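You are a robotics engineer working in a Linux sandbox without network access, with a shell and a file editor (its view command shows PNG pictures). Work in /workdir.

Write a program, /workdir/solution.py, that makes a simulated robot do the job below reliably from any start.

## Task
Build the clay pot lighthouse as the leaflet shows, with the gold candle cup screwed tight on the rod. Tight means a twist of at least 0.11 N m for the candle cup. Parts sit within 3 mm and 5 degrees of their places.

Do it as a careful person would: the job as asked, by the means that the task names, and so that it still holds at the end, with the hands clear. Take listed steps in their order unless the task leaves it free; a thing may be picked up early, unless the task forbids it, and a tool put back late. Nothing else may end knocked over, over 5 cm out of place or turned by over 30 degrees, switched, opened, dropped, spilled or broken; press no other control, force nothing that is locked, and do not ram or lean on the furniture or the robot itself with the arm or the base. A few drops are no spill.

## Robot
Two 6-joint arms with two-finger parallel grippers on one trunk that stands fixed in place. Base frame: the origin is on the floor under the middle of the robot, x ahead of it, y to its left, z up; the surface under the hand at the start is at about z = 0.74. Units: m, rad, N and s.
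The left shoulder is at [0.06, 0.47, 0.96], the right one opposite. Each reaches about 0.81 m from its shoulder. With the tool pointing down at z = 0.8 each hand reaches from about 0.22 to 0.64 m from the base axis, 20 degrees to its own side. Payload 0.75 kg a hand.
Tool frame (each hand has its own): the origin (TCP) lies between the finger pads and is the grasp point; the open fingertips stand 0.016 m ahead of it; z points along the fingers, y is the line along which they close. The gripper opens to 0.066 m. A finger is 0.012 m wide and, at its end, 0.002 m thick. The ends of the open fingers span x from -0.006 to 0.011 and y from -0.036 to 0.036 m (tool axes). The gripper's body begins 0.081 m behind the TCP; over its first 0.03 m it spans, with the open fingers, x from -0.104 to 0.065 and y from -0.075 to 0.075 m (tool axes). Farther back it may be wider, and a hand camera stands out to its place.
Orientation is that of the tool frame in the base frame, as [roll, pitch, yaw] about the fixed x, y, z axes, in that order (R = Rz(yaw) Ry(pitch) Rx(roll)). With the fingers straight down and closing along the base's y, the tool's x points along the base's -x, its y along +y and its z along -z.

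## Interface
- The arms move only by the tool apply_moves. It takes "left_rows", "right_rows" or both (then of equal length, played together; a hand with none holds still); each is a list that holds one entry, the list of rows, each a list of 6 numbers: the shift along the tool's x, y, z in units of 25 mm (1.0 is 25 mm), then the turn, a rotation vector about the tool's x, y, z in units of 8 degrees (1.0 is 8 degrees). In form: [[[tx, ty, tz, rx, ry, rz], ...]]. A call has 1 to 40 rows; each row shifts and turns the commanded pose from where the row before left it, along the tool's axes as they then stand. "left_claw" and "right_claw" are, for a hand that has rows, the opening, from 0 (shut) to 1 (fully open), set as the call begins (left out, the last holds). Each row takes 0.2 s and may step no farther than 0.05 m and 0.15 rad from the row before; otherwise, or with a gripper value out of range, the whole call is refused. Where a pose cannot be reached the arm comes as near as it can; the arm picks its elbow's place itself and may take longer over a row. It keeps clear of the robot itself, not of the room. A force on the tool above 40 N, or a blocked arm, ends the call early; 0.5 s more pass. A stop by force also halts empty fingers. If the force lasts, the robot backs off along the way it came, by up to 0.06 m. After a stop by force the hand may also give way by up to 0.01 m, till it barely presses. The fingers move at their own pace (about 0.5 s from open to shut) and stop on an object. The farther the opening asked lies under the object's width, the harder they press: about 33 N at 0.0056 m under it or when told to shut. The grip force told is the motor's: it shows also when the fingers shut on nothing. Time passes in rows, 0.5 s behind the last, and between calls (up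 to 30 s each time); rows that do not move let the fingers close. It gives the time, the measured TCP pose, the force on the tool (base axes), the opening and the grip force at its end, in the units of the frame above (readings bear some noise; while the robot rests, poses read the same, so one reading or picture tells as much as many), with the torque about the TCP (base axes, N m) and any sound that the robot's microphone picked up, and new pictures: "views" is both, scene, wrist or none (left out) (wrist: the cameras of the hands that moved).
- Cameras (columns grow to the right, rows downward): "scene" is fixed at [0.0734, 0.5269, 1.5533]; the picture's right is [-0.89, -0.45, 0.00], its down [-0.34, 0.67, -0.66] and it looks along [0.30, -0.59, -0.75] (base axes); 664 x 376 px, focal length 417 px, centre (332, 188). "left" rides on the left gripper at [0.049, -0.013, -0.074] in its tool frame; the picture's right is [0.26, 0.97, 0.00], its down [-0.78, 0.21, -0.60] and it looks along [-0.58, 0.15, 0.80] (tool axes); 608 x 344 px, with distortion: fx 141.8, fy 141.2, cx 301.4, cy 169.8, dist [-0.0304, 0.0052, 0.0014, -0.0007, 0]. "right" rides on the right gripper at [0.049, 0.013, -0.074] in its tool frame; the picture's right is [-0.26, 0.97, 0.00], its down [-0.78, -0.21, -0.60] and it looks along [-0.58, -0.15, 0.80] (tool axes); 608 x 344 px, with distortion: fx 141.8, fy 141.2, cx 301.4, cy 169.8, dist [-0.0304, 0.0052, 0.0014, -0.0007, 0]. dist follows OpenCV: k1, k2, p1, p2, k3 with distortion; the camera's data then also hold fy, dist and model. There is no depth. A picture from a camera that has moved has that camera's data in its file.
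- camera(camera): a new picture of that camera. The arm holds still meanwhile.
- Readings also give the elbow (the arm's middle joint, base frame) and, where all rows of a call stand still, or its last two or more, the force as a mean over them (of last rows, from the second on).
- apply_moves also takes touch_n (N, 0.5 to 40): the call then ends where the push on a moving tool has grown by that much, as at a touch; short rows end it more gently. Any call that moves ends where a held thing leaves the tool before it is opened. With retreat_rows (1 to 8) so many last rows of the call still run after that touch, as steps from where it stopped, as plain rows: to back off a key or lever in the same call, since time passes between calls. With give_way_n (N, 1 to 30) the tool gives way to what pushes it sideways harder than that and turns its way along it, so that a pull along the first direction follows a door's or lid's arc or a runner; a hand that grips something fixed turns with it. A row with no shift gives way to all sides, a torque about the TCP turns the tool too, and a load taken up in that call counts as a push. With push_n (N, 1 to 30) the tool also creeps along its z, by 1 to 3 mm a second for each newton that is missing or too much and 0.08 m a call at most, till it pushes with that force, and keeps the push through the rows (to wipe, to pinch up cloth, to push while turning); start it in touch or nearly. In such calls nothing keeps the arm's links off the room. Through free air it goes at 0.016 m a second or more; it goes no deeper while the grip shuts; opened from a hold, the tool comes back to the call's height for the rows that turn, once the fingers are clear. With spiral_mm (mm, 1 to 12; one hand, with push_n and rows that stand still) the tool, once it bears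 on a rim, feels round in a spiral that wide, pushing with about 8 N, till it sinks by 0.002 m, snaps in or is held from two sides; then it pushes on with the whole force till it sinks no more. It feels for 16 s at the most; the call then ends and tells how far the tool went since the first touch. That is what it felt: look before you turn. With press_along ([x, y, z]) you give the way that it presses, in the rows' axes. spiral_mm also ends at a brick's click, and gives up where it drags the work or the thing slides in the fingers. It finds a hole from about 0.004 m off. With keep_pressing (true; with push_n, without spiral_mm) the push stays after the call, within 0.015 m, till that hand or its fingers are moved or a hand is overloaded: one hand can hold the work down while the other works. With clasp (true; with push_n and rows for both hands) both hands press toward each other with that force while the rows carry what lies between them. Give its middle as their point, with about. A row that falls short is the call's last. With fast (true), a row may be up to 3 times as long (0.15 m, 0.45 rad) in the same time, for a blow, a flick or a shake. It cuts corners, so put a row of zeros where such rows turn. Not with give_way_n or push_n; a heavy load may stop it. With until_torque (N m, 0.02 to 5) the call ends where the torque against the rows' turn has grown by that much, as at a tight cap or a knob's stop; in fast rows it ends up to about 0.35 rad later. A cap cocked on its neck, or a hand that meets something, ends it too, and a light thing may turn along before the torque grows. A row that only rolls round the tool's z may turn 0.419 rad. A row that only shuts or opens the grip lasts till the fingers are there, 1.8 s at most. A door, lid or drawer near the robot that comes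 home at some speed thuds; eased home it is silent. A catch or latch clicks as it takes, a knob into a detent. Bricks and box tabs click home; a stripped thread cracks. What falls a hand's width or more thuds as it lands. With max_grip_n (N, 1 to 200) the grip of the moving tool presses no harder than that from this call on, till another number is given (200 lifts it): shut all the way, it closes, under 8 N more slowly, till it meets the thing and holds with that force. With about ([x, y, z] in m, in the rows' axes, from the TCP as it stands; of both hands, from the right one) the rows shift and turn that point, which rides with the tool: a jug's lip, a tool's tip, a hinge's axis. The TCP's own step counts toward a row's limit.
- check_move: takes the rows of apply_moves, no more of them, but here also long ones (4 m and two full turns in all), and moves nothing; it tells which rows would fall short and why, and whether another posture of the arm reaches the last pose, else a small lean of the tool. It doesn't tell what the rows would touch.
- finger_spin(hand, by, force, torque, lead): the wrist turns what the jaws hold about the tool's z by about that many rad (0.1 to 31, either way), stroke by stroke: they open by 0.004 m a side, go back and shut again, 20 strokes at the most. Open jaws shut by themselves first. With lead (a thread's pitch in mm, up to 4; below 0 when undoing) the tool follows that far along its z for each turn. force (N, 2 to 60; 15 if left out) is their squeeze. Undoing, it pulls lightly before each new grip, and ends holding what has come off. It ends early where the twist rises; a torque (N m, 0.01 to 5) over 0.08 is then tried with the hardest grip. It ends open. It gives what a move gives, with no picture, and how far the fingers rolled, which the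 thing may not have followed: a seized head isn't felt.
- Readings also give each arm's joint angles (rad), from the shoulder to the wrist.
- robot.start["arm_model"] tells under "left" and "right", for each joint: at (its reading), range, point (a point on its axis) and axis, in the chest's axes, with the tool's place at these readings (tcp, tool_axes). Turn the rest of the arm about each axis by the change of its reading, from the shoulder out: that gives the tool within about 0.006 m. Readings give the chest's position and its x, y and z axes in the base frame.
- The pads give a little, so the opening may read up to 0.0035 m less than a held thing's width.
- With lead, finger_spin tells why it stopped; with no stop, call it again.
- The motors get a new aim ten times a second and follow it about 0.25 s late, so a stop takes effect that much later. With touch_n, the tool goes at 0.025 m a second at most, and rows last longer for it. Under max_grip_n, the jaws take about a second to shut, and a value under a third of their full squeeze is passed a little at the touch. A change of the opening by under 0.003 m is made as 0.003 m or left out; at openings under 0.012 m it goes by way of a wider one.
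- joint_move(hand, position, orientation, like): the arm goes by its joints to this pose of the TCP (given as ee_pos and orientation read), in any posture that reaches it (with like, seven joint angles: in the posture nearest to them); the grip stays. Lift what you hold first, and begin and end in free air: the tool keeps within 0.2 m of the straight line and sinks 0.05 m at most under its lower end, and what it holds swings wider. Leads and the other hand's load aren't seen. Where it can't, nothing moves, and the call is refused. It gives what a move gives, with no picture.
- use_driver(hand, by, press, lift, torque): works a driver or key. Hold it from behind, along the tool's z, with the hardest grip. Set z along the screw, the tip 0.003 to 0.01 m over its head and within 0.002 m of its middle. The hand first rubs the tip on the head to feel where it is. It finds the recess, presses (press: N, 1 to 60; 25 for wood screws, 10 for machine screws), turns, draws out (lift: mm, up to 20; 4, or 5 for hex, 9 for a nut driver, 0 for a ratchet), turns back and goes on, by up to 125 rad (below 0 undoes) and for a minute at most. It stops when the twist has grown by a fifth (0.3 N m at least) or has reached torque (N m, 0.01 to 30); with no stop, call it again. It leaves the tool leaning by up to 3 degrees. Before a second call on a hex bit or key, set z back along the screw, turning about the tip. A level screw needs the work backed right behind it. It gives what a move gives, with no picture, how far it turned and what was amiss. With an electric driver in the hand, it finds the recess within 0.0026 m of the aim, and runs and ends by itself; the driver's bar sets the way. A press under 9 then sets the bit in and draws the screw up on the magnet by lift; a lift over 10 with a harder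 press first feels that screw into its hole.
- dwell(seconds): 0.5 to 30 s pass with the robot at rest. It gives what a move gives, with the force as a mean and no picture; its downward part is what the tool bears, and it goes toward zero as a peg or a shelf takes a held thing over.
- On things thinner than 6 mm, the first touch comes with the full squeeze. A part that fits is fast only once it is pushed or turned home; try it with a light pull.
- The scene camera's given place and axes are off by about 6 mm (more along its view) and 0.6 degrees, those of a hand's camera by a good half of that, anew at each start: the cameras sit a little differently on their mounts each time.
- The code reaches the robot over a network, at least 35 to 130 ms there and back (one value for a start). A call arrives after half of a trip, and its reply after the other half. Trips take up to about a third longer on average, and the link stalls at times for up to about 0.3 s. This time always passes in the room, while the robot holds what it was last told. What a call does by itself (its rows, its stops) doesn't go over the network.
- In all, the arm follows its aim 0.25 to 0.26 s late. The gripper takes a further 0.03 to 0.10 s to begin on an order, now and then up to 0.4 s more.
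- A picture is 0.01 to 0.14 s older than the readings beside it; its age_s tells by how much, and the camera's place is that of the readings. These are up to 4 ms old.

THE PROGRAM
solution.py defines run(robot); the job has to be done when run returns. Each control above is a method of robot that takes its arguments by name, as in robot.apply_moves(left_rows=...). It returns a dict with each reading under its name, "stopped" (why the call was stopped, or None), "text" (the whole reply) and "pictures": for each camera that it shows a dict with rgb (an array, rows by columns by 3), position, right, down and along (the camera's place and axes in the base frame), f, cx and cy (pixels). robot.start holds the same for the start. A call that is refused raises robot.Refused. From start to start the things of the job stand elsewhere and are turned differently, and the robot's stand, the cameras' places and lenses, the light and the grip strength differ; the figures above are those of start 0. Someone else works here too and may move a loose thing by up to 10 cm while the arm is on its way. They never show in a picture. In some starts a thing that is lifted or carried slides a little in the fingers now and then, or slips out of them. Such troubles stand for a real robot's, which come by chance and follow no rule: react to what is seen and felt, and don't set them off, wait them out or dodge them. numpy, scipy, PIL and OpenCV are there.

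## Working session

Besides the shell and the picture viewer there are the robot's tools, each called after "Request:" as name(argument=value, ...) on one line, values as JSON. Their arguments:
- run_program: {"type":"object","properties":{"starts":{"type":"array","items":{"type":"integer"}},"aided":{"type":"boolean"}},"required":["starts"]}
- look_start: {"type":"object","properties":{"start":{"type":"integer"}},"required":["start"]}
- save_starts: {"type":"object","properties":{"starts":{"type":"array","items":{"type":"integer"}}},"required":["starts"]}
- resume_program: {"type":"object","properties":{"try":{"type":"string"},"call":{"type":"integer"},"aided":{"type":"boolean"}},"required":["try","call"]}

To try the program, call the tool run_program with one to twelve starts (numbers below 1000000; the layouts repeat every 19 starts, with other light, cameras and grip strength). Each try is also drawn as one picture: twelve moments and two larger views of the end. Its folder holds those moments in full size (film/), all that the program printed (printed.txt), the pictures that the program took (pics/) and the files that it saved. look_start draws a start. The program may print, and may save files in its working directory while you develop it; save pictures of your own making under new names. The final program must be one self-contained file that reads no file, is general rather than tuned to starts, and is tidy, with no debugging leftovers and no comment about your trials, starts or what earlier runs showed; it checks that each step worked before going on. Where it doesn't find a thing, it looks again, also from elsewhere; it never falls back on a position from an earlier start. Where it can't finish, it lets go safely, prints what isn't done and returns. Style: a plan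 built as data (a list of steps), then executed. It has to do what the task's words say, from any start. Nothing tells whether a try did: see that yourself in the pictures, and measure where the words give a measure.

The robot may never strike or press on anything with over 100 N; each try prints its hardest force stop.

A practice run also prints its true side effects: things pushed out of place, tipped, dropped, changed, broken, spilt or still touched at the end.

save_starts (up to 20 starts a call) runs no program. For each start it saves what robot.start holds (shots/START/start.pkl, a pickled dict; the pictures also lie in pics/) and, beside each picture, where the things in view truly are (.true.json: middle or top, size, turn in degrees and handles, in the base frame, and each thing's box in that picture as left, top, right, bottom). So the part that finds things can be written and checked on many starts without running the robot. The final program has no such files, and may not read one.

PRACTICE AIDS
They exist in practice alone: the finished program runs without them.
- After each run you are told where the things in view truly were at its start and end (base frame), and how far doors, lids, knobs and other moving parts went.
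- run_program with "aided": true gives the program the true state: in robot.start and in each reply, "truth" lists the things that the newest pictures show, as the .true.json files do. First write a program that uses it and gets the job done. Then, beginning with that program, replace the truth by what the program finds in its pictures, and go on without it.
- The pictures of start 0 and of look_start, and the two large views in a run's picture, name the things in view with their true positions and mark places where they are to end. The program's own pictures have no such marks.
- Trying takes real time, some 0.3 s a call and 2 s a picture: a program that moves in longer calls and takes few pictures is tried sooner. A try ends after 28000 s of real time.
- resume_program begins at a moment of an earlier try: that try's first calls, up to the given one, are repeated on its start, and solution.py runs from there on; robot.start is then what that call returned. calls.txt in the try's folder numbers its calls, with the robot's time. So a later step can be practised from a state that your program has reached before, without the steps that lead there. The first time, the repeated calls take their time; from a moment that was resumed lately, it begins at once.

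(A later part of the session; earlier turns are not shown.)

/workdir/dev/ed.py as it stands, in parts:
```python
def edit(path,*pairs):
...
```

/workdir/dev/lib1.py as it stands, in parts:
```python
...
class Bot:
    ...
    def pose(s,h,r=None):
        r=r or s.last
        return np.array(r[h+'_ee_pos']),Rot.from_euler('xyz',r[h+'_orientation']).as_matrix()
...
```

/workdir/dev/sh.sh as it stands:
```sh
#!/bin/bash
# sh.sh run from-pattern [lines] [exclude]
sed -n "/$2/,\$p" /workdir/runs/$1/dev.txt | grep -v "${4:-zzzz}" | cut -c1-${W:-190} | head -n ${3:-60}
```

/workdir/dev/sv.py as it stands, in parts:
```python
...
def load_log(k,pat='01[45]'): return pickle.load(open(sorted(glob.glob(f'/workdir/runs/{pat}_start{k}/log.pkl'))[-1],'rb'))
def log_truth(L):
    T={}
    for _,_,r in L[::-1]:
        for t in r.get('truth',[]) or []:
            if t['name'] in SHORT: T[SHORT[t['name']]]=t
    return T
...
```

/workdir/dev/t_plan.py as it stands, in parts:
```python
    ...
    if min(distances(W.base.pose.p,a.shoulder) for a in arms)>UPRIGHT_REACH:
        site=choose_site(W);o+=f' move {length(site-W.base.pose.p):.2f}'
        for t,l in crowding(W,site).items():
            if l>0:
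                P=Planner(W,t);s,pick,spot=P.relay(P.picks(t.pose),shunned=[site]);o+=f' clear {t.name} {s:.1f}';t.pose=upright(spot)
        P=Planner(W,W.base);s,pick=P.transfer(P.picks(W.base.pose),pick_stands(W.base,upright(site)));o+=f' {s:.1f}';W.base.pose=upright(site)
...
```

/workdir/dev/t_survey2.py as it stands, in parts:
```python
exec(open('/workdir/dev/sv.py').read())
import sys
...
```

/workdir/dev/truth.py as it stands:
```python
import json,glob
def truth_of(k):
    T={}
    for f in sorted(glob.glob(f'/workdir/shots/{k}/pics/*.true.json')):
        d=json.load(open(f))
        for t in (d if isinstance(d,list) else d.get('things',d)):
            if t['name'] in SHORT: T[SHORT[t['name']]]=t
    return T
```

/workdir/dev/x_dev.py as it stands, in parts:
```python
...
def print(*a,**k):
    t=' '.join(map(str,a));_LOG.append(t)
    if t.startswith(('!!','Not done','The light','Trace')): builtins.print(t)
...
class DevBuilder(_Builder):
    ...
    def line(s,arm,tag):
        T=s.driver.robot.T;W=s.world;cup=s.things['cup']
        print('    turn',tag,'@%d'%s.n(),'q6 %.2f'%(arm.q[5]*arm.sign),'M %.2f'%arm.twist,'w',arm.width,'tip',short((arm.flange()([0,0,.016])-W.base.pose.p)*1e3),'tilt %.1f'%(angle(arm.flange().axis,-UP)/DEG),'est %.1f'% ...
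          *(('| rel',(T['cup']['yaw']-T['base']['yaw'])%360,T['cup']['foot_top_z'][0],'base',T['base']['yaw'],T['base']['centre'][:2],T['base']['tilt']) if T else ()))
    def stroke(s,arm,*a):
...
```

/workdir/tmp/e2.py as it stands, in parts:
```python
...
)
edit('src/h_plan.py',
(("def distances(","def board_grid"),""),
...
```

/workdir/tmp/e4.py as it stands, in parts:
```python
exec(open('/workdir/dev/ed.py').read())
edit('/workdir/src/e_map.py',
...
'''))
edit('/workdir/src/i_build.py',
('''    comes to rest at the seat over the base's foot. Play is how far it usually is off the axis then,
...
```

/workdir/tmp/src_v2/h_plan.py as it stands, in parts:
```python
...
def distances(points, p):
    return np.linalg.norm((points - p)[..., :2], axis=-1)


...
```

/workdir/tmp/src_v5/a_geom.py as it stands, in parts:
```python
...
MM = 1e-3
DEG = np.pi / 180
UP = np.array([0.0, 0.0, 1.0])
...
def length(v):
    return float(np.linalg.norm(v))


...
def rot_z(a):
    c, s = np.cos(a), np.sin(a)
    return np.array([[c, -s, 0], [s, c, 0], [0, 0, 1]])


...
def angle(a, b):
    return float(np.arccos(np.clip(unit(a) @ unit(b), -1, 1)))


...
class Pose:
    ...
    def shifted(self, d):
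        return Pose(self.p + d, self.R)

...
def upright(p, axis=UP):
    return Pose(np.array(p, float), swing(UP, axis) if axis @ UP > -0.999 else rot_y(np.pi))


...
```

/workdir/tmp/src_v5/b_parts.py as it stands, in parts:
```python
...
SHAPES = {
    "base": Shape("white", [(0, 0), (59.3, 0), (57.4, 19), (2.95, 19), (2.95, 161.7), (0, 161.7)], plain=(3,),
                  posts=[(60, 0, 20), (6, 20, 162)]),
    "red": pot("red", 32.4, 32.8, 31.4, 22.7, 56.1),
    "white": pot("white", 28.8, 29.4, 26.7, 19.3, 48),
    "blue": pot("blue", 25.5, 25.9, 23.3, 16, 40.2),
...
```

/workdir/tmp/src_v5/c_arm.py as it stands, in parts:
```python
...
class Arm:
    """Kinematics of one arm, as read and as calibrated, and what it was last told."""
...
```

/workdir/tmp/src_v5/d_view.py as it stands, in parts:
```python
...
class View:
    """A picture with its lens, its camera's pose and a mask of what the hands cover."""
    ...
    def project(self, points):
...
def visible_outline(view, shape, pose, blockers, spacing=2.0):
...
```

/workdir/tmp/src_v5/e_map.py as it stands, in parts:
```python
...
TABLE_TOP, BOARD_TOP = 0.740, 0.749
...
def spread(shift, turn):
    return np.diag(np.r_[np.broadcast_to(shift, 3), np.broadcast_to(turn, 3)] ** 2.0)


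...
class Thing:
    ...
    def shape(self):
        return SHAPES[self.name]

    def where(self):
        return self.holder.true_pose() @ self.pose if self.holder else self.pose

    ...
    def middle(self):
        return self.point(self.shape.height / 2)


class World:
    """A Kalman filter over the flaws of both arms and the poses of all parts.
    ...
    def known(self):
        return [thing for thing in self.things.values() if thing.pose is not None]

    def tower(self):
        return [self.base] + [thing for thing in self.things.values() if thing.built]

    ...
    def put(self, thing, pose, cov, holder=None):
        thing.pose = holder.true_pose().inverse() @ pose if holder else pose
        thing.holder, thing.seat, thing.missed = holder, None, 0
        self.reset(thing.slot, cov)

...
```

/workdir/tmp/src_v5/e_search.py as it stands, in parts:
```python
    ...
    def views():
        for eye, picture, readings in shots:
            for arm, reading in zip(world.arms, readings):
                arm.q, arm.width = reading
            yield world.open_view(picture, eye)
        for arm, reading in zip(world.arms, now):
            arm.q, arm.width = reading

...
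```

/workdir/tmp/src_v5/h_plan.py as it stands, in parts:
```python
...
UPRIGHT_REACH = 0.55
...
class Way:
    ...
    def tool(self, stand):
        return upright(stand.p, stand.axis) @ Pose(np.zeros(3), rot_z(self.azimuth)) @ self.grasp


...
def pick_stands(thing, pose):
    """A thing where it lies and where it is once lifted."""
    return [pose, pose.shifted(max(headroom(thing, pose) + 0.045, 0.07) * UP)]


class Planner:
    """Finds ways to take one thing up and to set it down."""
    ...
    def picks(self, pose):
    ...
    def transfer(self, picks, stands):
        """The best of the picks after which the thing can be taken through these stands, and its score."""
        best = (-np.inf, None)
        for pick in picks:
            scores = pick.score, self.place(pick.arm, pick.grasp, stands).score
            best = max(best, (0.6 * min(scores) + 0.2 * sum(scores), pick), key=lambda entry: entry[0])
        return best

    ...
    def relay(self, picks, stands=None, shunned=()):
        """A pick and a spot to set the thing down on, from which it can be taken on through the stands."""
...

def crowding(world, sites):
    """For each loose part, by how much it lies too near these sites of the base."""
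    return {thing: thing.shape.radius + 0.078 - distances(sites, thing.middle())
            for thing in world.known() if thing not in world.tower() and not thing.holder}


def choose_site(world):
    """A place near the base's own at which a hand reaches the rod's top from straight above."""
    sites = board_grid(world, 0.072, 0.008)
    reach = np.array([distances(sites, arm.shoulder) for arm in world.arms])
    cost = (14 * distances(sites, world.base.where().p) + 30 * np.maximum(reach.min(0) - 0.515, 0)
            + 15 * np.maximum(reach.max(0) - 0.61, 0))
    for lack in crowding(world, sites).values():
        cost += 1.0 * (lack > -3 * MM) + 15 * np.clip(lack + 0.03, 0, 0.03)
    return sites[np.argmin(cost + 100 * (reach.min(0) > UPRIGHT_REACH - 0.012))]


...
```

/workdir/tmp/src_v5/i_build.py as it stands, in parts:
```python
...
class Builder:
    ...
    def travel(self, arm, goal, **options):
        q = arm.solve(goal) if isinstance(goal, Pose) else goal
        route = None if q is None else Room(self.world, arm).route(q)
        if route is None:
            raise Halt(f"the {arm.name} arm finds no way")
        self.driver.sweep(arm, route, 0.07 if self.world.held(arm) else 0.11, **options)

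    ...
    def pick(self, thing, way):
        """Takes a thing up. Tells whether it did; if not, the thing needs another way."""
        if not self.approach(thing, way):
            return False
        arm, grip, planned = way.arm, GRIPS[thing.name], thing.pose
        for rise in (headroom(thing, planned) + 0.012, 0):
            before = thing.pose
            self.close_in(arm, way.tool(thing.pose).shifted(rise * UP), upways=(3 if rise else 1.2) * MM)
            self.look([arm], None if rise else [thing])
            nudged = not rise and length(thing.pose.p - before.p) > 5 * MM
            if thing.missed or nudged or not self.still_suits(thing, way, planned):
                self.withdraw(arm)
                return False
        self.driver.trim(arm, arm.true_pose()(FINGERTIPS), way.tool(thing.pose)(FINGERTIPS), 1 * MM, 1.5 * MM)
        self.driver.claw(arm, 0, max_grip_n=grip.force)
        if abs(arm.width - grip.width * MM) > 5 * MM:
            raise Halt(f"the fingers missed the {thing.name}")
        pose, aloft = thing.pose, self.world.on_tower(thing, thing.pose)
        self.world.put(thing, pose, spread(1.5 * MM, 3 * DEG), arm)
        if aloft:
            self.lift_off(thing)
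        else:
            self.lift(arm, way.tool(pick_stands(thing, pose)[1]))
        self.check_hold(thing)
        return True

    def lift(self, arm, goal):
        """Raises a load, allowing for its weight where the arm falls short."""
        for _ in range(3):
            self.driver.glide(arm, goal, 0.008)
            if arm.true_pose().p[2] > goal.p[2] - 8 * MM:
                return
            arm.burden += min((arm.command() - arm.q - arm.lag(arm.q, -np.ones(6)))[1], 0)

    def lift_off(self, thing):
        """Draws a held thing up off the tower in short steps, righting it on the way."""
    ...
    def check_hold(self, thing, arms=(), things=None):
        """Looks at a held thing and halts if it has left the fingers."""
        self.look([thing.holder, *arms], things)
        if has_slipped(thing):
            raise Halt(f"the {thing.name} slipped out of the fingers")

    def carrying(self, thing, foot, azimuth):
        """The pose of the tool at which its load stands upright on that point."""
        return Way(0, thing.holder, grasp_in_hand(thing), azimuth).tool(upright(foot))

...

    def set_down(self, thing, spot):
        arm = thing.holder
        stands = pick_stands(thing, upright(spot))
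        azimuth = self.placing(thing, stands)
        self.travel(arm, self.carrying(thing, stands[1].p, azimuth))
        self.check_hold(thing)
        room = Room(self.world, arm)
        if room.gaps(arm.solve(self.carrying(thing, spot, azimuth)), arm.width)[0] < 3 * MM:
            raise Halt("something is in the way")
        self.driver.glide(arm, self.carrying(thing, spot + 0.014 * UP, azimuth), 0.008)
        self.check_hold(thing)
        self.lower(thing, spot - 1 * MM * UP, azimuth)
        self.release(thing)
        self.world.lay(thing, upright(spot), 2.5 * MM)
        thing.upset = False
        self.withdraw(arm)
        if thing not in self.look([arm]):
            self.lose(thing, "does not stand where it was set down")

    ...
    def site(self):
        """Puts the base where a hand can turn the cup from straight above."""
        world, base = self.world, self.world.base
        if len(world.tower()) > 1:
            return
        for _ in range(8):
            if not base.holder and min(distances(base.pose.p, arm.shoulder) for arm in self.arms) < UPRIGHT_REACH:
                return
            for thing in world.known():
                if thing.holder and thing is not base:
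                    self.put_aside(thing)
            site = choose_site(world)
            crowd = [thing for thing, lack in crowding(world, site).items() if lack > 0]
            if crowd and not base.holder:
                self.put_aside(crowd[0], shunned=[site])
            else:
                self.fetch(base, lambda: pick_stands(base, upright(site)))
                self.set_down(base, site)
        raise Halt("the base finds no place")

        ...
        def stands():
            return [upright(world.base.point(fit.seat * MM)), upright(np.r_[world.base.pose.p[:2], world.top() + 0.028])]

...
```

```bash
cd /workdir && cat > tmp/e1.py <<'EOF'
exec(open('dev/ed.py').read())
edit('src/h_plan.py',(('def crowding(','def choose_site('),'''def crowding(world, sites):
    """For each loose part, by how much it lies too near these sites of the base or the straight way there."""
    start, lacks = world.base.where().p, {}
    ways = (sites - start) * [1, 1, 0]
    for thing in world.known():
        if thing not in world.tower() and not thing.holder:
            p, need = thing.middle(), thing.shape.radius + 0.078
            share = np.clip(ways @ (p - start) / (distances(sites, start) ** 2 + 1e-9), 0, 1)
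            passing = distances(start + share[..., None] * ways, p)
            blocks = passing < min(need - 0.008, distances(start, p) - 2 * MM)
            lacks[thing] = need - np.where(blocks, passing, distances(sites, p))
    return lacks


'''))
edit('src/i_build.py',
('''        if aloft:
            self.lift_off(thing)
        else:
''','''        if aloft:
            self.lift_off(thing)
        elif thing is self.world.base:
            self.lift(arm, way.tool(pose.shifted(0.02 * UP)))
        else:
'''),
('''    def set_down(self, thing, spot):
        arm = thing.holder
''','''    def set_down(self, thing, spot):
        """Carries a thing to a spot on the board. The base is heavy for an outstretched arm, so it stays low."""
        arm = thing.holder
'''),
('''        self.travel(arm, self.carrying(thing, stands[1].p, azimuth))
        self.check_hold(thing)
        room =''','''        if thing is not self.world.base or max(crowding(self.world, spot).values(), default=0) > 0.01:
            self.travel(arm, self.carrying(thing, stands[1].p, azimuth))
            self.check_hold(thing)
        room ='''),
('shunned=[site])','shunned=[site, (site + base.pose.p) / 2])'))
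EOF
python3 tmp/e1.py; cat dev/sv.py | head -30; cat dev/load.py
```

```text
exec(open('/workdir/dev/load.py').read());exec(open('/workdir/dev/truth.py').read())
def load_log(k,pat='01[45]'): return pickle.load(open(sorted(glob.glob(f'/workdir/runs/{pat}_start{k}/log.pkl'))[-1],'rb'))
def log_truth(L):
    T={}
    for _,_,r in L[::-1]:
        for t in r.get('truth',[]) or []:
            if t['name'] in SHORT: T[SHORT[t['name']]]=t
    return T
def fresh(L):
    arms=[Arm(n,L[0][2]) for n in('left','right')]
    for a in arms: calibrate_mount(a,[L[0][2]['pictures'][a.name]])
    return arms,World(arms)
def frames(L,arms):
    for i,(_,_,r) in enumerate(L):
        if 'left_ee_pos' not in r: continue
        for a in arms: a.take(r)
        for a in arms:
            if a.name in r.get('pictures',{}): yield i,a,r['pictures'][a.name]
import glob
for f in sorted(glob.glob('/workdir/src/*.py'))+['/workdir/dev/x_common.py']: exec(compile(open(f).read(),f,'exec'))
```

```bash
cd /workdir && cat > dev/t_site.py <<'EOF'
exec(open('/workdir/dev/sv.py').read())
import sys
for k in range(19):
    L=load_log(k);T=log_truth(L);arms=[Arm(n,L[0][2]) for n in('left','right')];W=World(arms);del L
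    b=T['board'];W.board=Pose(np.array([*b['centre'][:2],BOARD_TOP]),rot_z((b['yaw']+90)*DEG))
    for n,t in W.things.items():
        W.put(t,upright([*T[n]['centre'][:2],T[n]['foot_top_z'][0]]),spread(1*MM,1*DEG))
    d=min(distances(W.base.pose.p,a.shoulder) for a in arms);o=f'{k}: reach {d:.3f}'
    if d>UPRIGHT_REACH:
      for _ in range(4):
        site=choose_site(W);o+=f' move {length(site-W.base.pose.p):.2f}'
        crowd=[t for t,l in crowding(W,site).items() if l>0]
        if not crowd: break
        t=crowd[0];P=Planner(W,t);s,pick,spot=P.relay(P.picks(t.pose),shunned=[site,(site+W.base.pose.p)/2]);o+=f' clear {t.name} {s:.1f}';t.pose=upright(spot)
      P=Planner(W,W.base);s,pick=P.transfer(P.picks(W.base.pose),pick_stands(W.base,upright(site)));o+=f' {s:.1f} lean {angle(pick.grasp.axis,-UP)/DEG:.0f}'
      line=np.linspace(W.base.pose.p,site,30)
      o+=' gap %.0f'%(min(distances(line,t.middle()).min()-t.shape.radius-.06 for t in W.known() if t is not W.base)*1e3)+' at start %.0f'%(min(distances(line[0],t.middle()).min()-t.shape.radius-.06 for t in W.known() if t is not W.base)*1e3)
      W.base.pose=upright(site)
    print(o,np.array([distances(W.base.pose.p,a.shoulder) for a in arms]),flush=True)
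EOF
OMP_NUM_THREADS=1 python3 dev/t_site.py
```

```text
0: reach 0.624 move 0.11 1.9 lean 20 gap 17 at start 40 [0.665 0.519]
1: reach 0.615 move 0.15 2.0 lean 20 gap 37 at start 45 [0.516 0.565]
2: reach 0.563 move 0.03 2.0 lean 15 gap 23 at start 33 [0.647 0.536]
3: reach 0.517 [0.517 0.655]
4: reach 0.486 [0.647 0.486]
5: reach 0.526 [0.619 0.526]
6: reach 0.588 move 0.10 2.0 lean 15 gap 40 at start 40 [0.619 0.516]
7: reach 0.551 move 0.02 2.0 lean 15 gap 22 at start 37 [0.535 0.622]
8: reach 0.609 move 0.12 clear blue 1.8 move 0.12 2.0 lean 20 gap 49 at start 51 [0.614 0.513]
9: reach 0.560 move 0.03 2.0 lean 15 gap 25 at start 50 [0.709 0.535]
10: reach 0.562 move 0.03 2.0 lean 15 gap 25 at start 40 [0.72  0.535]
11: reach 0.592 move 0.10 2.0 lean 15 gap 32 at start 35 [0.515 0.599]
12: reach 0.549 [0.679 0.549]
13: reach 0.589 move 0.10 2.0 lean 15 gap 29 at start 50 [0.516 0.59 ]
14: reach 0.624 move 0.13 1.9 lean 25 gap 45 at start 45 [0.515 0.602]
15: reach 0.547 [0.735 0.547]
16: reach 0.477 [0.477 0.643]
17: reach 0.600 move 0.15 2.0 lean 20 gap 30 at start 44 [0.611 0.514]
18: reach 0.592 move 0.09 2.0 lean 20 gap 46 at start 46 [0.516 0.616]
```

```bash
cd /workdir && W=230 dev/sh.sh 025_start55 "== 8 " 110 "trim"
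```

```text
== 8 put the candle in the cup @523 t=744.4
  pick candle left lean 15 turn -50 score 1.84 @523
   look 528 approach l:red+1.00 l:bas+0.95 l:whi+0.90 l:can+0.83 l:blu+0.86 l:sau+0.84 l:cup+0.97
   look 532 pick l:can+0.85 l:red+1.00 l:bas+0.81 l:whi+0.99 l:blu+0.81 l:sau-0.22
   look 537 pick l:can+0.72
   look 541 check_hold l:can+0.98 l:red+0.93 l:whi+0.88 l:blu+0.88 l:sau+0.86 l:cup+1.00
      candle vs base est [-3.1 136.7 3.9] true [-4.0 137.0 3.0] tilt 2.9/1 inhand [5.1 0.2 26.8] [-17.5 1.0 -54.6] w 0.0368
   look 546 watch r:blu+1.00 r:sau+0.93 r:cup+0.88 r:whi+1.00 r:bas+0.89 r:red+1.00 r:can+1.00 r:roo+0.87
      candle vs base est [-0.7 0.1 143.5] true [0.0 0.0 142.0] tilt 0.3/2 inhand [5.6 0.1 25.9] [-17.9 0.6 -54.4] w 0.0368
   look 547 check_hold l:can+0.95 l:cup+0.83 l:roo+0.86 l:sau+0.80 l:blu+1.00 l:whi+0.91 l:bas+0.80 l:red+0.93 r:blu+1.00 r:sau+0.96 r:cup+0.82 r:whi+1.00 r:bas+0.94 r:red+1.00 r:can+0.76 r:roo+0.87
      candle vs base est [-0.6 0.8 144.3] true [0.0 0.0 142.0] tilt 3.2/2 inhand [6.3 0.3 25.0] [-19.7 -1.5 -53.8] w 0.0368
   look 549 check_hold l:can+1.00 l:cup+0.90 l:sau+0.78 l:blu+1.00 l:whi+0.94 l:bas+0.75 l:red+0.91 r:blu+0.96 r:sau+0.96 r:cup+0.78 r:whi+1.00 r:bas+0.90 r:can+1.00 r:red+1.00
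      candle vs base est [-0.2 1.1 129.8] true [0.0 1.0 127.0] tilt 0.5/4 inhand [6.3 0.4 25.1] [-19.5 -2.0 -53.8] w 0.0368
   look 552 check_hold l:can+0.98 l:cup+0.89 l:sau+0.83 l:blu+1.00 l:whi+0.92 l:bas+0.79 l:red+0.90 r:blu+0.95 r:sau+0.94 r:cup+0.79 r:whi+1.00 r:bas+0.90 r:can+1.00 r:red+1.00
      candle vs base est [-0.2 2.1 114.0] true [0.0 1.0 111.0] tilt 1.1/5 inhand [6.1 0.4 25.1] [-18.6 -1.6 -54.2] w 0.0368
   look 554 check_hold l:can+0.97 l:cup+0.98 l:sau+0.83 l:blu+1.00 l:whi+0.90 l:bas+0.78 l:red+0.88 r:blu+0.95 r:sau+0.92 r:cup+0.81 r:whi+1.00 r:bas+0.89 r:can+0.98 r:red+1.00
      candle vs base est [-0.4 0.6 114.6] true [0.0 0.0 112.0] tilt 2.0/5 inhand [6.1 0.3 25.1] [-18.5 -1.4 -54.2] w 0.0368
   dip False moved [0.6 -1.5 -4.4] left 3.0 @558
   look 563 check_hold l:can+0.92 l:cup+0.98 l:sau+0.84 l:blu+1.00 l:whi+0.96 l:bas+0.82 l:red+0.90 r:blu+0.91 r:sau+0.94 r:cup+0.64 r:whi+1.00 r:bas+0.85 r:can+1.00 r:red+1.00
      candle vs base est [0.4 -0.2 116.1] true [1.0 -1.0 114.0] tilt 2.7/6 inhand [6.1 0.3 25.0] [-18.5 -1.5 -54.2] w 0.0368
   look 568 check_hold l:can+0.97 l:cup+1.00 l:sau+0.86 l:blu+1.00 l:whi+0.91 l:bas+0.73 l:red+0.83 r:blu+0.95 r:sau+0.93 r:cup+0.72 r:whi+1.00 r:bas+0.85 r:can+0.98 r:red+1.00
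      candle vs base est [-0.4 0.9 114.0] true [0.0 0.0 112.0] tilt 2.6/6 inhand [6.1 0.3 24.9] [-18.4 -1.5 -54.2] w 0.0368
   look 572 check_hold l:can+0.97 l:cup+0.98 l:sau+0.85 l:blu+1.00 l:whi+0.92 l:bas+0.77 l:red+0.89 r:blu+0.95 r:sau+0.94 r:cup+0.80 r:whi+1.00 r:bas+0.83 r:can+1.00 r:red+1.00
      candle vs base est [-0.8 0.9 115.4] true [0.0 0.0 113.0] tilt 2.7/6 inhand [6.2 0.2 24.8] [-18.7 -1.5 -54.2] w 0.0368
   dip False moved [0.3 0.2 -7.1] left 1.1 @577
   look 580 check_hold l:can+0.95 l:cup+0.96 l:sau+0.84 l:blu+1.00 l:whi+0.87 l:bas+0.78 l:red+0.87 r:blu+0.95 r:sau+0.94 r:cup+0.75 r:whi+0.93 r:bas+0.83 r:can+1.00 r:red+1.00
      candle vs base est [-1.1 2.1 115.7] true [-1.0 1.0 113.0] tilt 2.4/6 inhand [6.4 0.2 24.6] [-19.1 -1.6 -54.0] w 0.0368
   look 589 check_hold l:can+1.00 l:cup+0.92 l:sau+0.85 l:blu+1.00 l:whi+0.92 l:bas+0.78 l:red+0.88 r:blu+0.98 r:sau+0.90 r:cup+0.75 r:whi+1.00 r:bas+0.87 r:can+1.00 r:red+1.00
      candle vs base est [0.7 1.1 115.6] true [1.0 0.0 113.0] tilt 2.8/7 inhand [6.4 0.2 24.5] [-19.1 -1.6 -54.0] w 0.0368
   look 591 check_hold l:can+0.98 l:cup+0.90 l:sau+0.83 l:blu+1.00 l:whi+0.94 l:bas+0.78 l:red+0.88 r:blu+0.95 r:sau+0.93 r:cup+0.69 r:whi+1.00 r:bas+0.85 r:can+1.00 r:red+1.00
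      candle vs base est [-0.1 2.0 113.5] true [1.0 1.0 111.0] tilt 2.9/6 inhand [6.3 0.3 24.6] [-18.8 -1.6 -54.1] w 0.0368
   dip False moved [2.1 -1.8 -4.9] left 4.4 @599
   look 604 check_hold l:can+0.98 l:cup+0.81 l:sau+0.83 l:blu+1.00 l:whi+0.92 l:bas+0.84 l:red+0.90 r:blu+0.95 r:sau+0.91 r:cup+0.73 r:whi+1.00 r:bas+0.83 r:can+0.77 r:red+1.00
      candle vs base est [3.4 0.2 119.5] true [4.0 -1.0 117.0] tilt 6.0/10 inhand [6.1 0.3 24.4] [-17.5 -2.0 -54.5] w 0.0368
   look 614 check_hold l:can+0.95 l:cup+0.87 l:sau+0.76 l:blu+1.00 l:whi+0.92 l:bas+0.83 l:red+0.91 r:blu+0.91 r:sau+0.94 r:cup+0.85 r:whi+1.00 r:bas+0.85 r:red+1.00 r:can+0.97
      candle vs base est [-0.3 -0.6 123.6] true [1.0 -2.0 121.0] tilt 1.2/5 inhand [6.0 0.3 24.4] [-17.3 -2.3 -54.6] w 0.0368
   look 619 check_hold l:can+0.97 l:cup+0.92 l:sau+0.76 l:blu+1.00 l:whi+0.94 l:bas+0.79 l:red+0.87 r:blu+0.97 r:sau+0.91 r:cup+0.76 r:whi+0.98 r:bas+0.85 r:can+1.00 r:red+1.00
      candle vs base est [-0.8 0.5 116.7] true [0.0 -1.0 114.0] tilt 1.1/4 inhand [5.9 0.3 24.5] [-16.7 -2.1 -54.8] w 0.0368
   dip False moved [0.4 -0.8 -6.8] left 2.8 @624
   look 627 check_hold l:can+0.95 l:cup+0.94 l:sau+0.76 l:blu+1.00 l:whi+0.96 l:bas+0.81 l:red+0.87 r:blu+0.95 r:sau+0.94 r:cup+0.71 r:whi+1.00 r:bas+0.87 r:can+1.00 r:red+1.00
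      candle vs base est [-1.3 -0.8 116.8] true [-1.0 -1.0 115.0] tilt 3.8/9 inhand [5.3 0.2 24.4] [-14.0 -2.2 -55.5] w 0.0368
   look 636 check_hold l:can+0.94 l:cup+0.88 l:sau+0.87 l:blu+0.97 l:whi+0.96 l:bas+0.82 l:red+0.89 r:blu+0.98 r:sau+0.96 r:cup+0.78 r:whi+1.00 r:bas+0.86 r:can+0.87 r:red+1.00
      candle vs base est [0.5 -0.8 117.7] true [1.0 -1.0 116.0] tilt 1.1/6 inhand [5.1 0.2 24.4] [-13.4 -2.5 -55.7] w 0.0368
   look 642 check_hold l:can+0.94 l:cup+0.96 l:sau+0.83 l:blu+1.00 l:whi+0.89 l:bas+0.83 l:red+0.87 r:blu+0.95 r:sau+0.93 r:cup+0.76 r:whi+1.00 r:bas+0.85 r:can+1.00 r:red+1.00
      candle vs base est [-0.3 -0.4 116.1] true [0.0 0.0 114.0] tilt 0.7/6 inhand [5.2 0.2 24.3] [-13.5 -2.5 -55.6] w 0.0368
   dip False moved [-0.0 -0.1 -6.6] left 2.4 @646
   look 653 check_hold l:can+0.98 l:cup+0.87 l:sau+0.81 l:blu+1.00 l:whi+0.85 l:bas+0.83 l:red+0.91 r:blu+0.95 r:sau+0.91 r:cup+0.64 r:whi+1.00 r:bas+0.85 r:can+0.86 r:red+1.00
      candle vs base est [-1.4 1.3 113.6] true [0.0 1.0 111.0] tilt 5.0/10 inhand [4.6 0.2 24.1] [-9.2 -2.5 -56.5] w 0.0368
!! put the candle in the cup: a pose is out of reach @653
Could not put the candle in the cup: a pose is out of reach
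Could not put the candle in the cup: a pose is out of reach
Could not put the candle in the cup: a pose is out of reach
Could not put the candle in the cup: a pose is out of reach
  set_down candle [0.323 0.099 0.749] @653
   look 656 check_hold l:can+0.95 l:roo+0.77 l:bas+0.94
      candle vs base est [-38.8 160.4 3.3] true [-38.0 161.0 1.0] tilt 0.3/5 inhand [4.7 0.0 24.1] [-8.9 -2.5 -56.6] w 0.0365
   look 658 check_hold l:can+1.00 l:roo+0.65 l:bas+0.74
      candle vs base est [-40.1 162.9 -54.7] true [-39.0 163.0 -57.0] tilt 0.7/4 inhand [4.7 -0.0 24.2] [-8.7 -2.4 -56.6] w 0.0365
   dip False moved [1.8 -2.4 -0.7] left 2.3 @661
   release candle foot 1.8 true [0.749, 0.783] @661
   look 665 set_down l:can+0.93 l:roo+0.69 l:red+1.00 l:bas+0.86 l:whi+0.81 l:blu+0.75 l:sau-0.42
Not done: put the candle in the cup; put the tube over the candle; put the roof on the tube; draw the hands back
```

```bash
cd /workdir && cat dev/see.py; cat dev/t_fit.py | head -60; ls tmp | head -80
```

```text
# see.py run call arm [thing] [zoom] -> tmp/see.png : picture with the outlines as the program had them
exec(open('/workdir/dev/load.py').read())
import sys
run,call,name=sys.argv[1],int(sys.argv[2]),{'l':'left','r':'right'}[sys.argv[3]]
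L=pickle.load(open(f'/workdir/runs/{run}/log.pkl','rb'));R=pickle.load(open(f'/workdir/runs/{run}/views.pkl','rb'))
pic=L[call][2]['pictures'][name];rec=[r for r in R if r[0]==call and r[1]==name]
k=int(sys.argv[5]) if len(sys.argv)>5 else 2
v=View(pic,Pose(*rec[0][3]) if rec else None)
im=cv2.resize(v.raw[:,:,::-1].astype('u1'),None,fx=k,fy=k,interpolation=cv2.INTER_CUBIC);raw=im.copy()
if rec:
    P={n:Pose(*p) for n,p in rec[0][4].items()};v.mask=np.unpackbits(rec[0][5]).reshape(v.mask.shape)
    for n,p in P.items():
        if angle(p.p-v.pose.p,v.pose.axis)>75*DEG: continue
        pts,T,S=visible_outline(v,SHAPES[n],p,[(SHAPES[m],q) for m,q in P.items() if m!=n])
        for q,s in zip((v.project(pts)+.5)*k-.5,S): cv2.circle(im,(int(round(q[0])),int(round(q[1]))),1 if k>2 else 0,(255,0,255) if s else (0,255,0),-1)
    if len(sys.argv)>4 and sys.argv[4]!='-':
        c=v.project(P[sys.argv[4]]([0,0,SHAPES[sys.argv[4]].height/2]))*k;h=250
        x,y=int(np.clip(c[0]-h,0,im.shape[1]-2*h)),int(np.clip(c[1]-h,0,im.shape[0]-2*h));im=np.hstack([raw[y:y+2*h,x:x+2*h],im[y:y+2*h,x:x+2*h]])
cv2.imwrite('/workdir/tmp/see.png',im)
# fit bias per part over logged views. usage: t_fit.py parts [patch-code]
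exec(open('/workdir/dev/load.py').read())
import sys,os
def build(runs):
    out=[]
    for run in runs:
        L=pickle.load(open(f'/workdir/runs/{run}/log.pkl','rb'));R=pickle.load(open(f'/workdir/runs/{run}/views.pkl','rb'));last={}
        for call,name,_,cam,P,mask in R:
            pic=L[call][2]['pictures'][name]
            v=View(pic,Pose(*cam));v.mask=np.unpackbits(mask).reshape(v.mask.shape);PP={n:Pose(*p) for n,p in P.items()}
            want=[]
            for n,p in PP.items():
                mid=p([0,0,SHAPES[n].height/2]);way=mid-v.pose.p
                if angle(way,v.pose.axis)>58*DEG or length(way)>.33: continue
                loc=v.pose.inverse()(mid)
                if any(length(loc-o)<.012 for o in last.get((name,n),[])): continue
                whole=SHAPES[n].outline(p,v.pose.p,4*v.pixel_size(mid))[2]
                shown=visible_outline(v,SHAPES[n],p,[(SHAPES[m],q) for m,q in PP.items() if m!=n],4)[2]
                if np.count_nonzero(shown)<.4*np.count_nonzero(whole): continue
                last.setdefault((name,n),[]).append(loc);want.append(n)
            if want: out.append((run,call,name,{k:(np.asarray(x,'u1') if k=='rgb' else x) for k,x in pic.items()},cam,P,mask,want))
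    return out
if sys.argv[1]=='build':
    S=build(sys.argv[2:]);pickle.dump(S,open('/workdir/tmp/fitset.pkl','wb'));print(len(S));sys.exit()
S=pickle.load(open('/workdir/tmp/fitset.pkl','rb'))
parts=sys.argv[1].split(',')
for patch in sys.argv[2:] or ['']:
  exec(patch);print('--',patch[:100]);res={n:[] for n in parts};rng=np.random.default_rng(0)
  for run,call,name,pic,cam,P,mask,want in S:
    if not set(want)&set(parts): continue
    v=View(pic,Pose(*cam));v.mask=np.unpackbits(mask).reshape(v.mask.shape);PP={n:Pose(*p) for n,p in P.items()}
    for n in want:
        if n not in parts: continue
        p=PP[n];sh=SHAPES[n];bl=[(SHAPES[m],q) for m,q in PP.items() if m!=n and length(q.p-p.p)<.25];way=p([0,0,sh.height/2])-v.pose.p
        cov=spread(2.5*MM,1*DEG);pr=p.shifted(rng.normal(0,1.5*MM,3))
        s=fit_outline(v,sh,best_shift(v,sh,pr,cov,bl),p,2*cov,bl)
        if s is None: continue
        d=s.pose.p-p.p;u=unit(way);res[n].append((length(way)*1e3,d@u*1e3,length(d-(d@u)*u)*1e3,s.support,s.detail,angle(u,-UP)/DEG,run,call,name))
  for n,r in res.items():
    A=np.array([x[:6] for x in r])
    for lo,hi in((0,130),(130,180),(180,240),(240,330)):
        B=A[(A[:,0]>=lo)&(A[:,0]<hi)]
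        if len(B): print('%-7s %3d-%3d n%3d depth %5.1f ±%.1f max %4.1f | lateral %.2f q90 %.2f max %.1f | support %.2f q10 %.2f detail %.2f'%(n,lo,hi,len(B),np.median(B[:,1]),B[:,1].std(),abs(B[:,1]).max(),np.median(B[:,2]),np.quantile(B[:,2],.9),B[:,2].max(),np.median(B[:,3]),np.quantile(B[:,3],.1),np.median(B[:,4])))
  pickle.dump(res,open('/workdir/tmp/fitres.pkl','wb'))
a.png
a.txt
b.png
b.txt
c.png
c0.png
c1.png
cams.pkl
cams1.pkl
cols.pkl
e1.py
e1.txt
e2.py
e2.txt
e3.py
e4.py
err1.pkl
ev
fitres.pkl
fitset.pkl
lagrows.pkl
leaf0.png
leaf1.png
leaf2.png
leaf3.png
leaf4.png
leaf5.png
leaf6.png
leaf7.png
leafs.png
m0.png
m1.png
m2.png
m3.png
mock
mod.py
mounts.pkl
o.png
o1.txt
o2.png
o2.txt
opt.py
res.pkl
see.png
seed.py
set_005.pkl
set_007_start2.pkl
set_009_start2.pkl
src_v0
src_v1
src_v2
src_v3
src_v4
src_v5
st221.pkl
state.py
sv
t.py
t1.py
t14.py
t2.py
t3.py
t4.py
t6.py
tiltres.pkl
v_base.png
v_blue.png
v_candle.png
v_cup.png
v_red.png
v_roof.png
v_saucer.png
v_tube.png
v_white.png
x.pkl
```

```bash
cd /workdir && cat > dev/crops.py <<'EOF'
# crops.py thing run:call:side ... -> tmp/see.png, raw over overlay
exec(open('/workdir/dev/load.py').read())
import sys,os
exec(os.environ.get('P',''))
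thing=sys.argv[1];tiles=[];cur=None;S=int(os.environ.get('S',380))
for spec in sys.argv[2:]:
    run,call,side=spec.split(':');call=int(call);name={'l':'left','r':'right'}[side]
    if run!=cur: L=R=None;L=pickle.load(open(f'/workdir/runs/{run}/log.pkl','rb'));R=pickle.load(open(f'/workdir/runs/{run}/views.pkl','rb'));cur=run
    rec=[r for r in R if r[0]==call and r[1]==name][0];v=View(L[call][2]['pictures'][name],Pose(*rec[3]));v.mask=np.unpackbits(rec[5]).reshape(v.mask.shape)
    P={n:Pose(*p) for n,p in rec[4].items()};sh=SHAPES[thing];px=v.project(P[thing](sh.hull));c=(px.min(0)+px.max(0))/2;k=S/(np.ptp(px,axis=0).max()*1.35)
    M=np.array([[k,0,S/2-k*c[0]],[0,k,S/2-k*c[1]]]);im=cv2.warpAffine(v.raw[:,:,::-1].astype('u1'),M,(S,S),flags=cv2.INTER_CUBIC);raw=im.copy()
    for n,p in P.items():
        if angle(p.p-v.pose.p,v.pose.axis)>75*DEG: continue
        pts,T,sd=visible_outline(v,SHAPES[n],p,[(SHAPES[m],q) for m,q in P.items() if m!=n])
        for q,s in zip(v.project(pts)*k+M[:,2],sd): cv2.circle(im,(int(round(q[0])),int(round(q[1]))),2 if n==thing else 1,(255,0,255) if s else (0,200,0),-1)
    cv2.putText(raw,spec[-9:],(3,14),0,.45,(0,0,255));tiles.append(np.vstack([raw,im]))
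cv2.imwrite('/workdir/tmp/see.png',np.hstack(tiles))
EOF
python3 dev/crops.py candle 025_start55:528:l 025_start55:537:l 025_start55:554:l 025_start55:554:r
```

```text
(no output)
```

View /workdir/tmp/see.png

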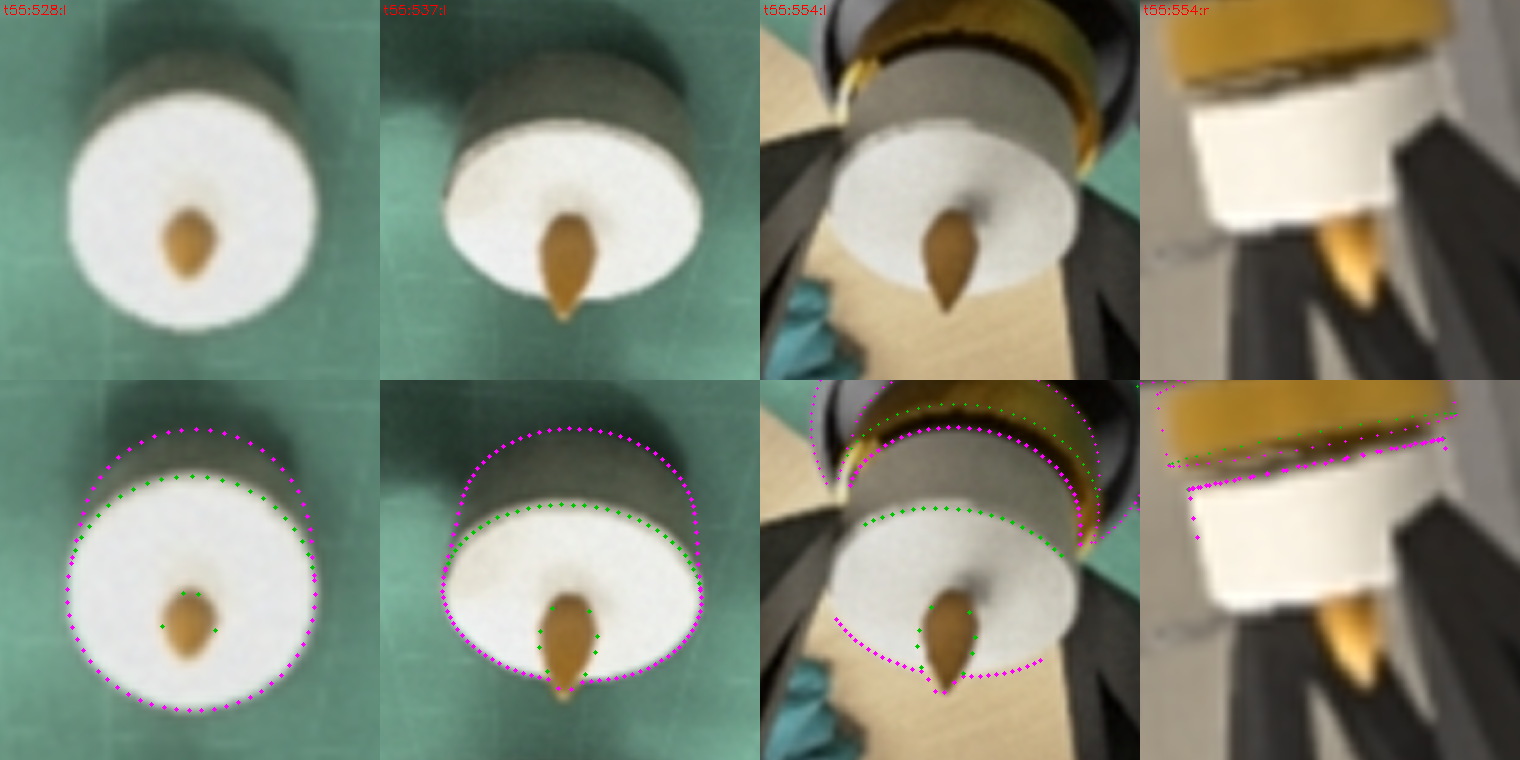

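```bash
cd /workdir && cat dev/events.py dev/shadow.py dev/sh2.sh dev/replay.py; ls tmp/ev; df -h /workdir | tail -1
```

```text
# events.py runs... : replays each run's own solution and stores the estimator's events in tmp/ev/<run>.pkl
import pickle,os,sys,numpy as np
class Done(BaseException): pass
os.makedirs('/workdir/tmp/ev',exist_ok=True)
for run in sys.argv[1:]:
    L=pickle.load(open(f'/workdir/runs/{run}/log.pkl','rb'));ns={};exec(compile(open(f'/workdir/runs/{run}/solution.py').read(),'sol','exec'),ns)
    class R:
        class Refused(Exception): pass
        start=L[0][2];n=0
        def __getattr__(s,k):
            def f(**kw):
                R.n+=1
                if R.n>=len(L) or L[R.n][0]!=k: raise Done()
                return L[R.n][2]
            return f
    E=[];B=ns['DevBuilder'];made=[];depth=[1];init=B.__init__
    def init2(s,r): init(s,r);made.append(s)
    B.__init__=init2
    def wrap(owner,name,conv):
        real=owner[name] if isinstance(owner,dict) else getattr(owner,name)
        def f(*a,**k):
            top=depth[0]==0;n0=R.n
            if top: e=dict(op=name,caller=sys._getframe(1).f_code.co_name,args=conv(*a,**k))
            depth[0]+=1
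            try: return real(*a,**k)
            finally:
                depth[0]-=1
                if top:
                    b=made[0];e.update(call=R.n,q=[(x.q,x.width) for x in b.arms],T=dict(b.driver.robot.T),pics={})
                    for i in range(n0+1,min(R.n+1,len(L))): e['pics'].update({n:{k:(np.asarray(x,'u1') if k=='rgb' else x) for k,x in p.items()} for n,p in (L[i][2].get('pictures') or {}).items()})
                    E.append(e)
        if isinstance(owner,dict): owner[name]=f
        else: setattr(owner,name,f)
    W=ns['World']
    wrap(B,'look',lambda s,arms,things=None:([a.name for a in arms],things and [t.name for t in things]))
    wrap(B,'check_seat' if hasattr(B,'check_seat') else 'is_seated',lambda s,fit,*a:(fit.part,fit.seat,[getattr(x,'name',x) for x in a]))
    wrap(W,'put',lambda s,t,p,cov,holder=None:(t.name,cov,holder and holder.name))
    wrap(W,'loosen',lambda s,ts,sh,tu=0.:([t.name for t in ts],sh,tu))
    wrap(W,'lay',lambda s,t,p,d:(t.name,p.p-t.where().p,d))
    hasattr(W,'forget') and wrap(W,'forget',lambda s,t:(t.name,))
    wrap(ns,'refind',lambda w,v,t,*a:(v.arm.name,t.name,a))
    sv=B.survey
    def survey(s):
        n=R.n;depth[0]=1;sv(s);depth[0]=0
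        if R.n>n:
            if E: raise Done()
            E.append(dict(op='state',state=pickle.loads(pickle.dumps(s.dump())),q=[(x.q,x.width) for x in s.arms],start={k:v for k,v in L[0][2].items() if k!='pictures'}))
    B.survey=survey
    os.makedirs('/tmp/rp',exist_ok=True);os.chdir('/tmp/rp');ns['Spy'].save=lambda s:None;ns['builtins']=type('x',(),{'print':staticmethod(lambda *a:None)})
    try: ns['run'](R())
    except Done: pass
    pickle.dump(E,open(f'/workdir/tmp/ev/{run}.pkl','wb'));print(run,len(E),R.n,len(L),flush=True)
# shadow.py run,run.. [patch] : runs src's estimator over stored events
exec(open('/workdir/dev/load.py').read())
import sys
exec(sys.argv[2] if len(sys.argv)>2 else '')
VERB=len(sys.argv)>3
f=lambda v:'['+' '.join('%.1f'%x for x in v)+']'
errs={};tl={};rej=Counter();tot=Counter();seats=[]
_acc=World.accept
def acc(s,v,t,g):
    ok=_acc(s,v,t,g);tot[t.name]+=1;rej[t.name]+=not ok
    if VERB and g: NOTES.append(f"{v.arm.name[0]}:{t.name[:3]}{'+' if ok else '-'}{g.support:.2f}")
    return ok
World.accept=acc
for run in sys.argv[1].split(','):
    E=pickle.load(open(f'/workdir/tmp/ev/{run}.pkl','rb'));st=E[0]['state'];start=dict(E[0]['start']);pic=dict(position=[0,0,0],right=[1,0,0],down=[0,1,0],along=[0,0,1])
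    start['pictures']={'left':pic,'right':pic};b=Builder(type('R',(),{'start':start})());W=b.world;P=lambda p:None if p is None else Pose(*p);W.cov=st['cov'];W.board=P(st['board'])
    for a,(fl,m,*_),(q,w) in zip(b.arms,st['arms'],E[0]['q']): a.flaws,a.mount,a.q=fl,P(m),q;W.postures[a.name]=q
    for n,(p,h,bu,u) in st['things'].items(): W.things[n].pose=P(p)
    A={a.name:a for a in b.arms};TH=W.things;FITS={(s[2].part,s[2].seat):s[2] for s in PLAN if len(s)>2};last=None;out=[]
    b.watch=lambda *a:None
    for e in E[1:]:
        for a,(q,w) in zip(b.arms,e['q']): a.q,a.width=q,w
        b.driver.pictures=lambda arms:e['pics'];x=e['args'];T=e['T'];NOTES=[]
        def err(t): return ((t.middle()-W.base.middle())-(np.array(T[t.name]['centre'])-T['base']['centre']))*1e3
        try:
            if e['op']=='look':
                if 'BUMP' in globals(): BUMP(b,run,e)
                b.look([A[n] for n in x[0]],x[1] and [TH[n] for n in x[1] if TH[n].pose])
                for t in W.known():
                    if t.holder and len(x[0])==2 and distances(t.middle(),W.base.pose.p)<.008 and t is not W.base:
                        errs.setdefault(t.name,[]).append(err(t));tl.setdefault(t.name,[]).append((angle(t.where().axis,UP)/DEG,T[t.name]['tilt']))
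                        if VERB: print(e['call'],t.name,f(err(t)),' '.join(NOTES))
            elif e['op'] in('check_seat','is_seated'):
                fit=min((v for k,v in FITS.items() if k[0]==x[0]),key=lambda v:abs(v.seat-x[1]));t=TH[x[0]]
                side=max(b.arms,key=lambda a:distances(a.true_pose().p,W.base.pose.p))
                r='' if b.is_seated(fit,side) else 'HALT'+'u'*t.upset
                if t.pose is None: W.put(t,upright(W.base.point(fit.seat*MM)),spread(2*MM,2*DEG))
                seats.append(err(t));out.append(f"{t.name[:3]}{f(err(t))}{angle(t.pose.axis,UP)/DEG:.0f}{r}")
                if VERB: print(e['call'],'SEAT',out[-1],' '.join(NOTES))
            elif e['op']=='put': W.put(TH[x[0]],TH[x[0]].where(),x[1],A.get(x[2]));last=x[2] or last
            elif e['op']=='loosen':
                W.loosen([TH[n] for n in x[0]],*x[1:])
                if e['caller']=='enter': [W.unsettle(t,KNOCK) for t in W.known() if t.holder]
            elif e['op']=='lay': W.lay(TH[x[0]],upright(TH[x[0]].where().p+x[1]),x[2])
            elif e['op']=='forget': TH[x[0]].holder=None;TH[x[0]].upset=True;TH[x[0]].pose=upright(np.array(T[x[0]]['centre'])-UP*TH[x[0]].shape.height/2)
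            elif e['op']=='refind': refind(W,b.views[x[0]],TH[x[1]],*x[2]) if not W.on_tower(TH[x[1]],TH[x[1]].where()) else 0
        except Halt as h: out.append(f'({h})')
    print(run,' '.join(out),flush=True)
for n,v in errs.items():
    v=np.array(v);l=np.linalg.norm(v[:,:2],axis=1);print('%-7s n%3d lateral rms %.2f max %.1f  z %.1f±%.1f'%(n,len(v),np.sqrt((l**2).mean()),l.max(),v[:,2].mean(),v[:,2].std()),'tilt err rms %.1f max %.1f'%(np.sqrt((np.diff(tl[n])**2).mean()),abs(np.diff(tl[n])).max()),end=' |\n')
v=np.vstack(list(errs.values()));s=np.array(seats);print('ALL held rms %.3f  seats rms %.3f z %.2f'%(np.sqrt((v[:,:2]**2).sum(1).mean()),np.sqrt((s[:,:2]**2).sum(1).mean()),np.sqrt((s[:,2]**2).mean())),'rejected',' '.join(f'{n[:3]}{rej[n]}/{tot[n]}' for n in tot))
#!/bin/bash
# sh2.sh patch : shadow on two halves in parallel
cd /workdir; export OMP_NUM_THREADS=1
python3 dev/shadow.py ${A:-024_start0,024_start1,024_start5,024_start6,024_start8,024_start9} "$1" > tmp/o1.txt 2>&1 & python3 dev/shadow.py ${B:-024_start10,024_start11,024_start12,024_start13,024_start14,024_start15} "$1" > tmp/o2.txt 2>&1; wait; cat tmp/o1.txt tmp/o2.txt | grep "${G:-.}"
# replay(run, call, hook): runs the run's own solution on its logged replies, stops before the reply to `call` is used; returns namespace, builder
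import pickle,os,sys
class Done(BaseException): pass
def replay(run,call):
    L=pickle.load(open(f'/workdir/runs/{run}/log.pkl','rb'));ns={};exec(compile(open(f'/workdir/runs/{run}/solution.py').read(),'sol','exec'),ns)
    class R:
        class Refused(Exception): pass
        start=L[0][2];n=0
        def __getattr__(s,k):
            def f(**kw):
                R.n+=1
                if R.n>=call: raise Done()
                assert L[R.n][0]==k,(R.n,k,L[R.n][0]);return L[R.n][2]
            return f
    made=[];B=ns['DevBuilder'];init=B.__init__
    def init2(s,r): init(s,r);made.append(s)
    B.__init__=init2;os.makedirs('/tmp/rp',exist_ok=True);os.chdir('/tmp/rp');ns['Spy'].save=lambda s:None
    try: ns['run'](R())
    except Done: pass
    os.chdir('/workdir');b=made[0];[a.take(L[call][2]) for a in b.arms]
    return ns,b,L
022_start2.pkl
022_start3.pkl
022_start4.pkl
022_start7.pkl
023_start2.pkl
023_start3.pkl
023_start4.pkl
023_start7.pkl
024_start0.pkl
024_start1.pkl
024_start10.pkl
024_start11.pkl
024_start12.pkl
024_start13.pkl
024_start14.pkl
024_start15.pkl
024_start5.pkl
024_start6.pkl
024_start8.pkl
024_start9.pkl
/dev/vda        252G   14G   68G  17% /
```

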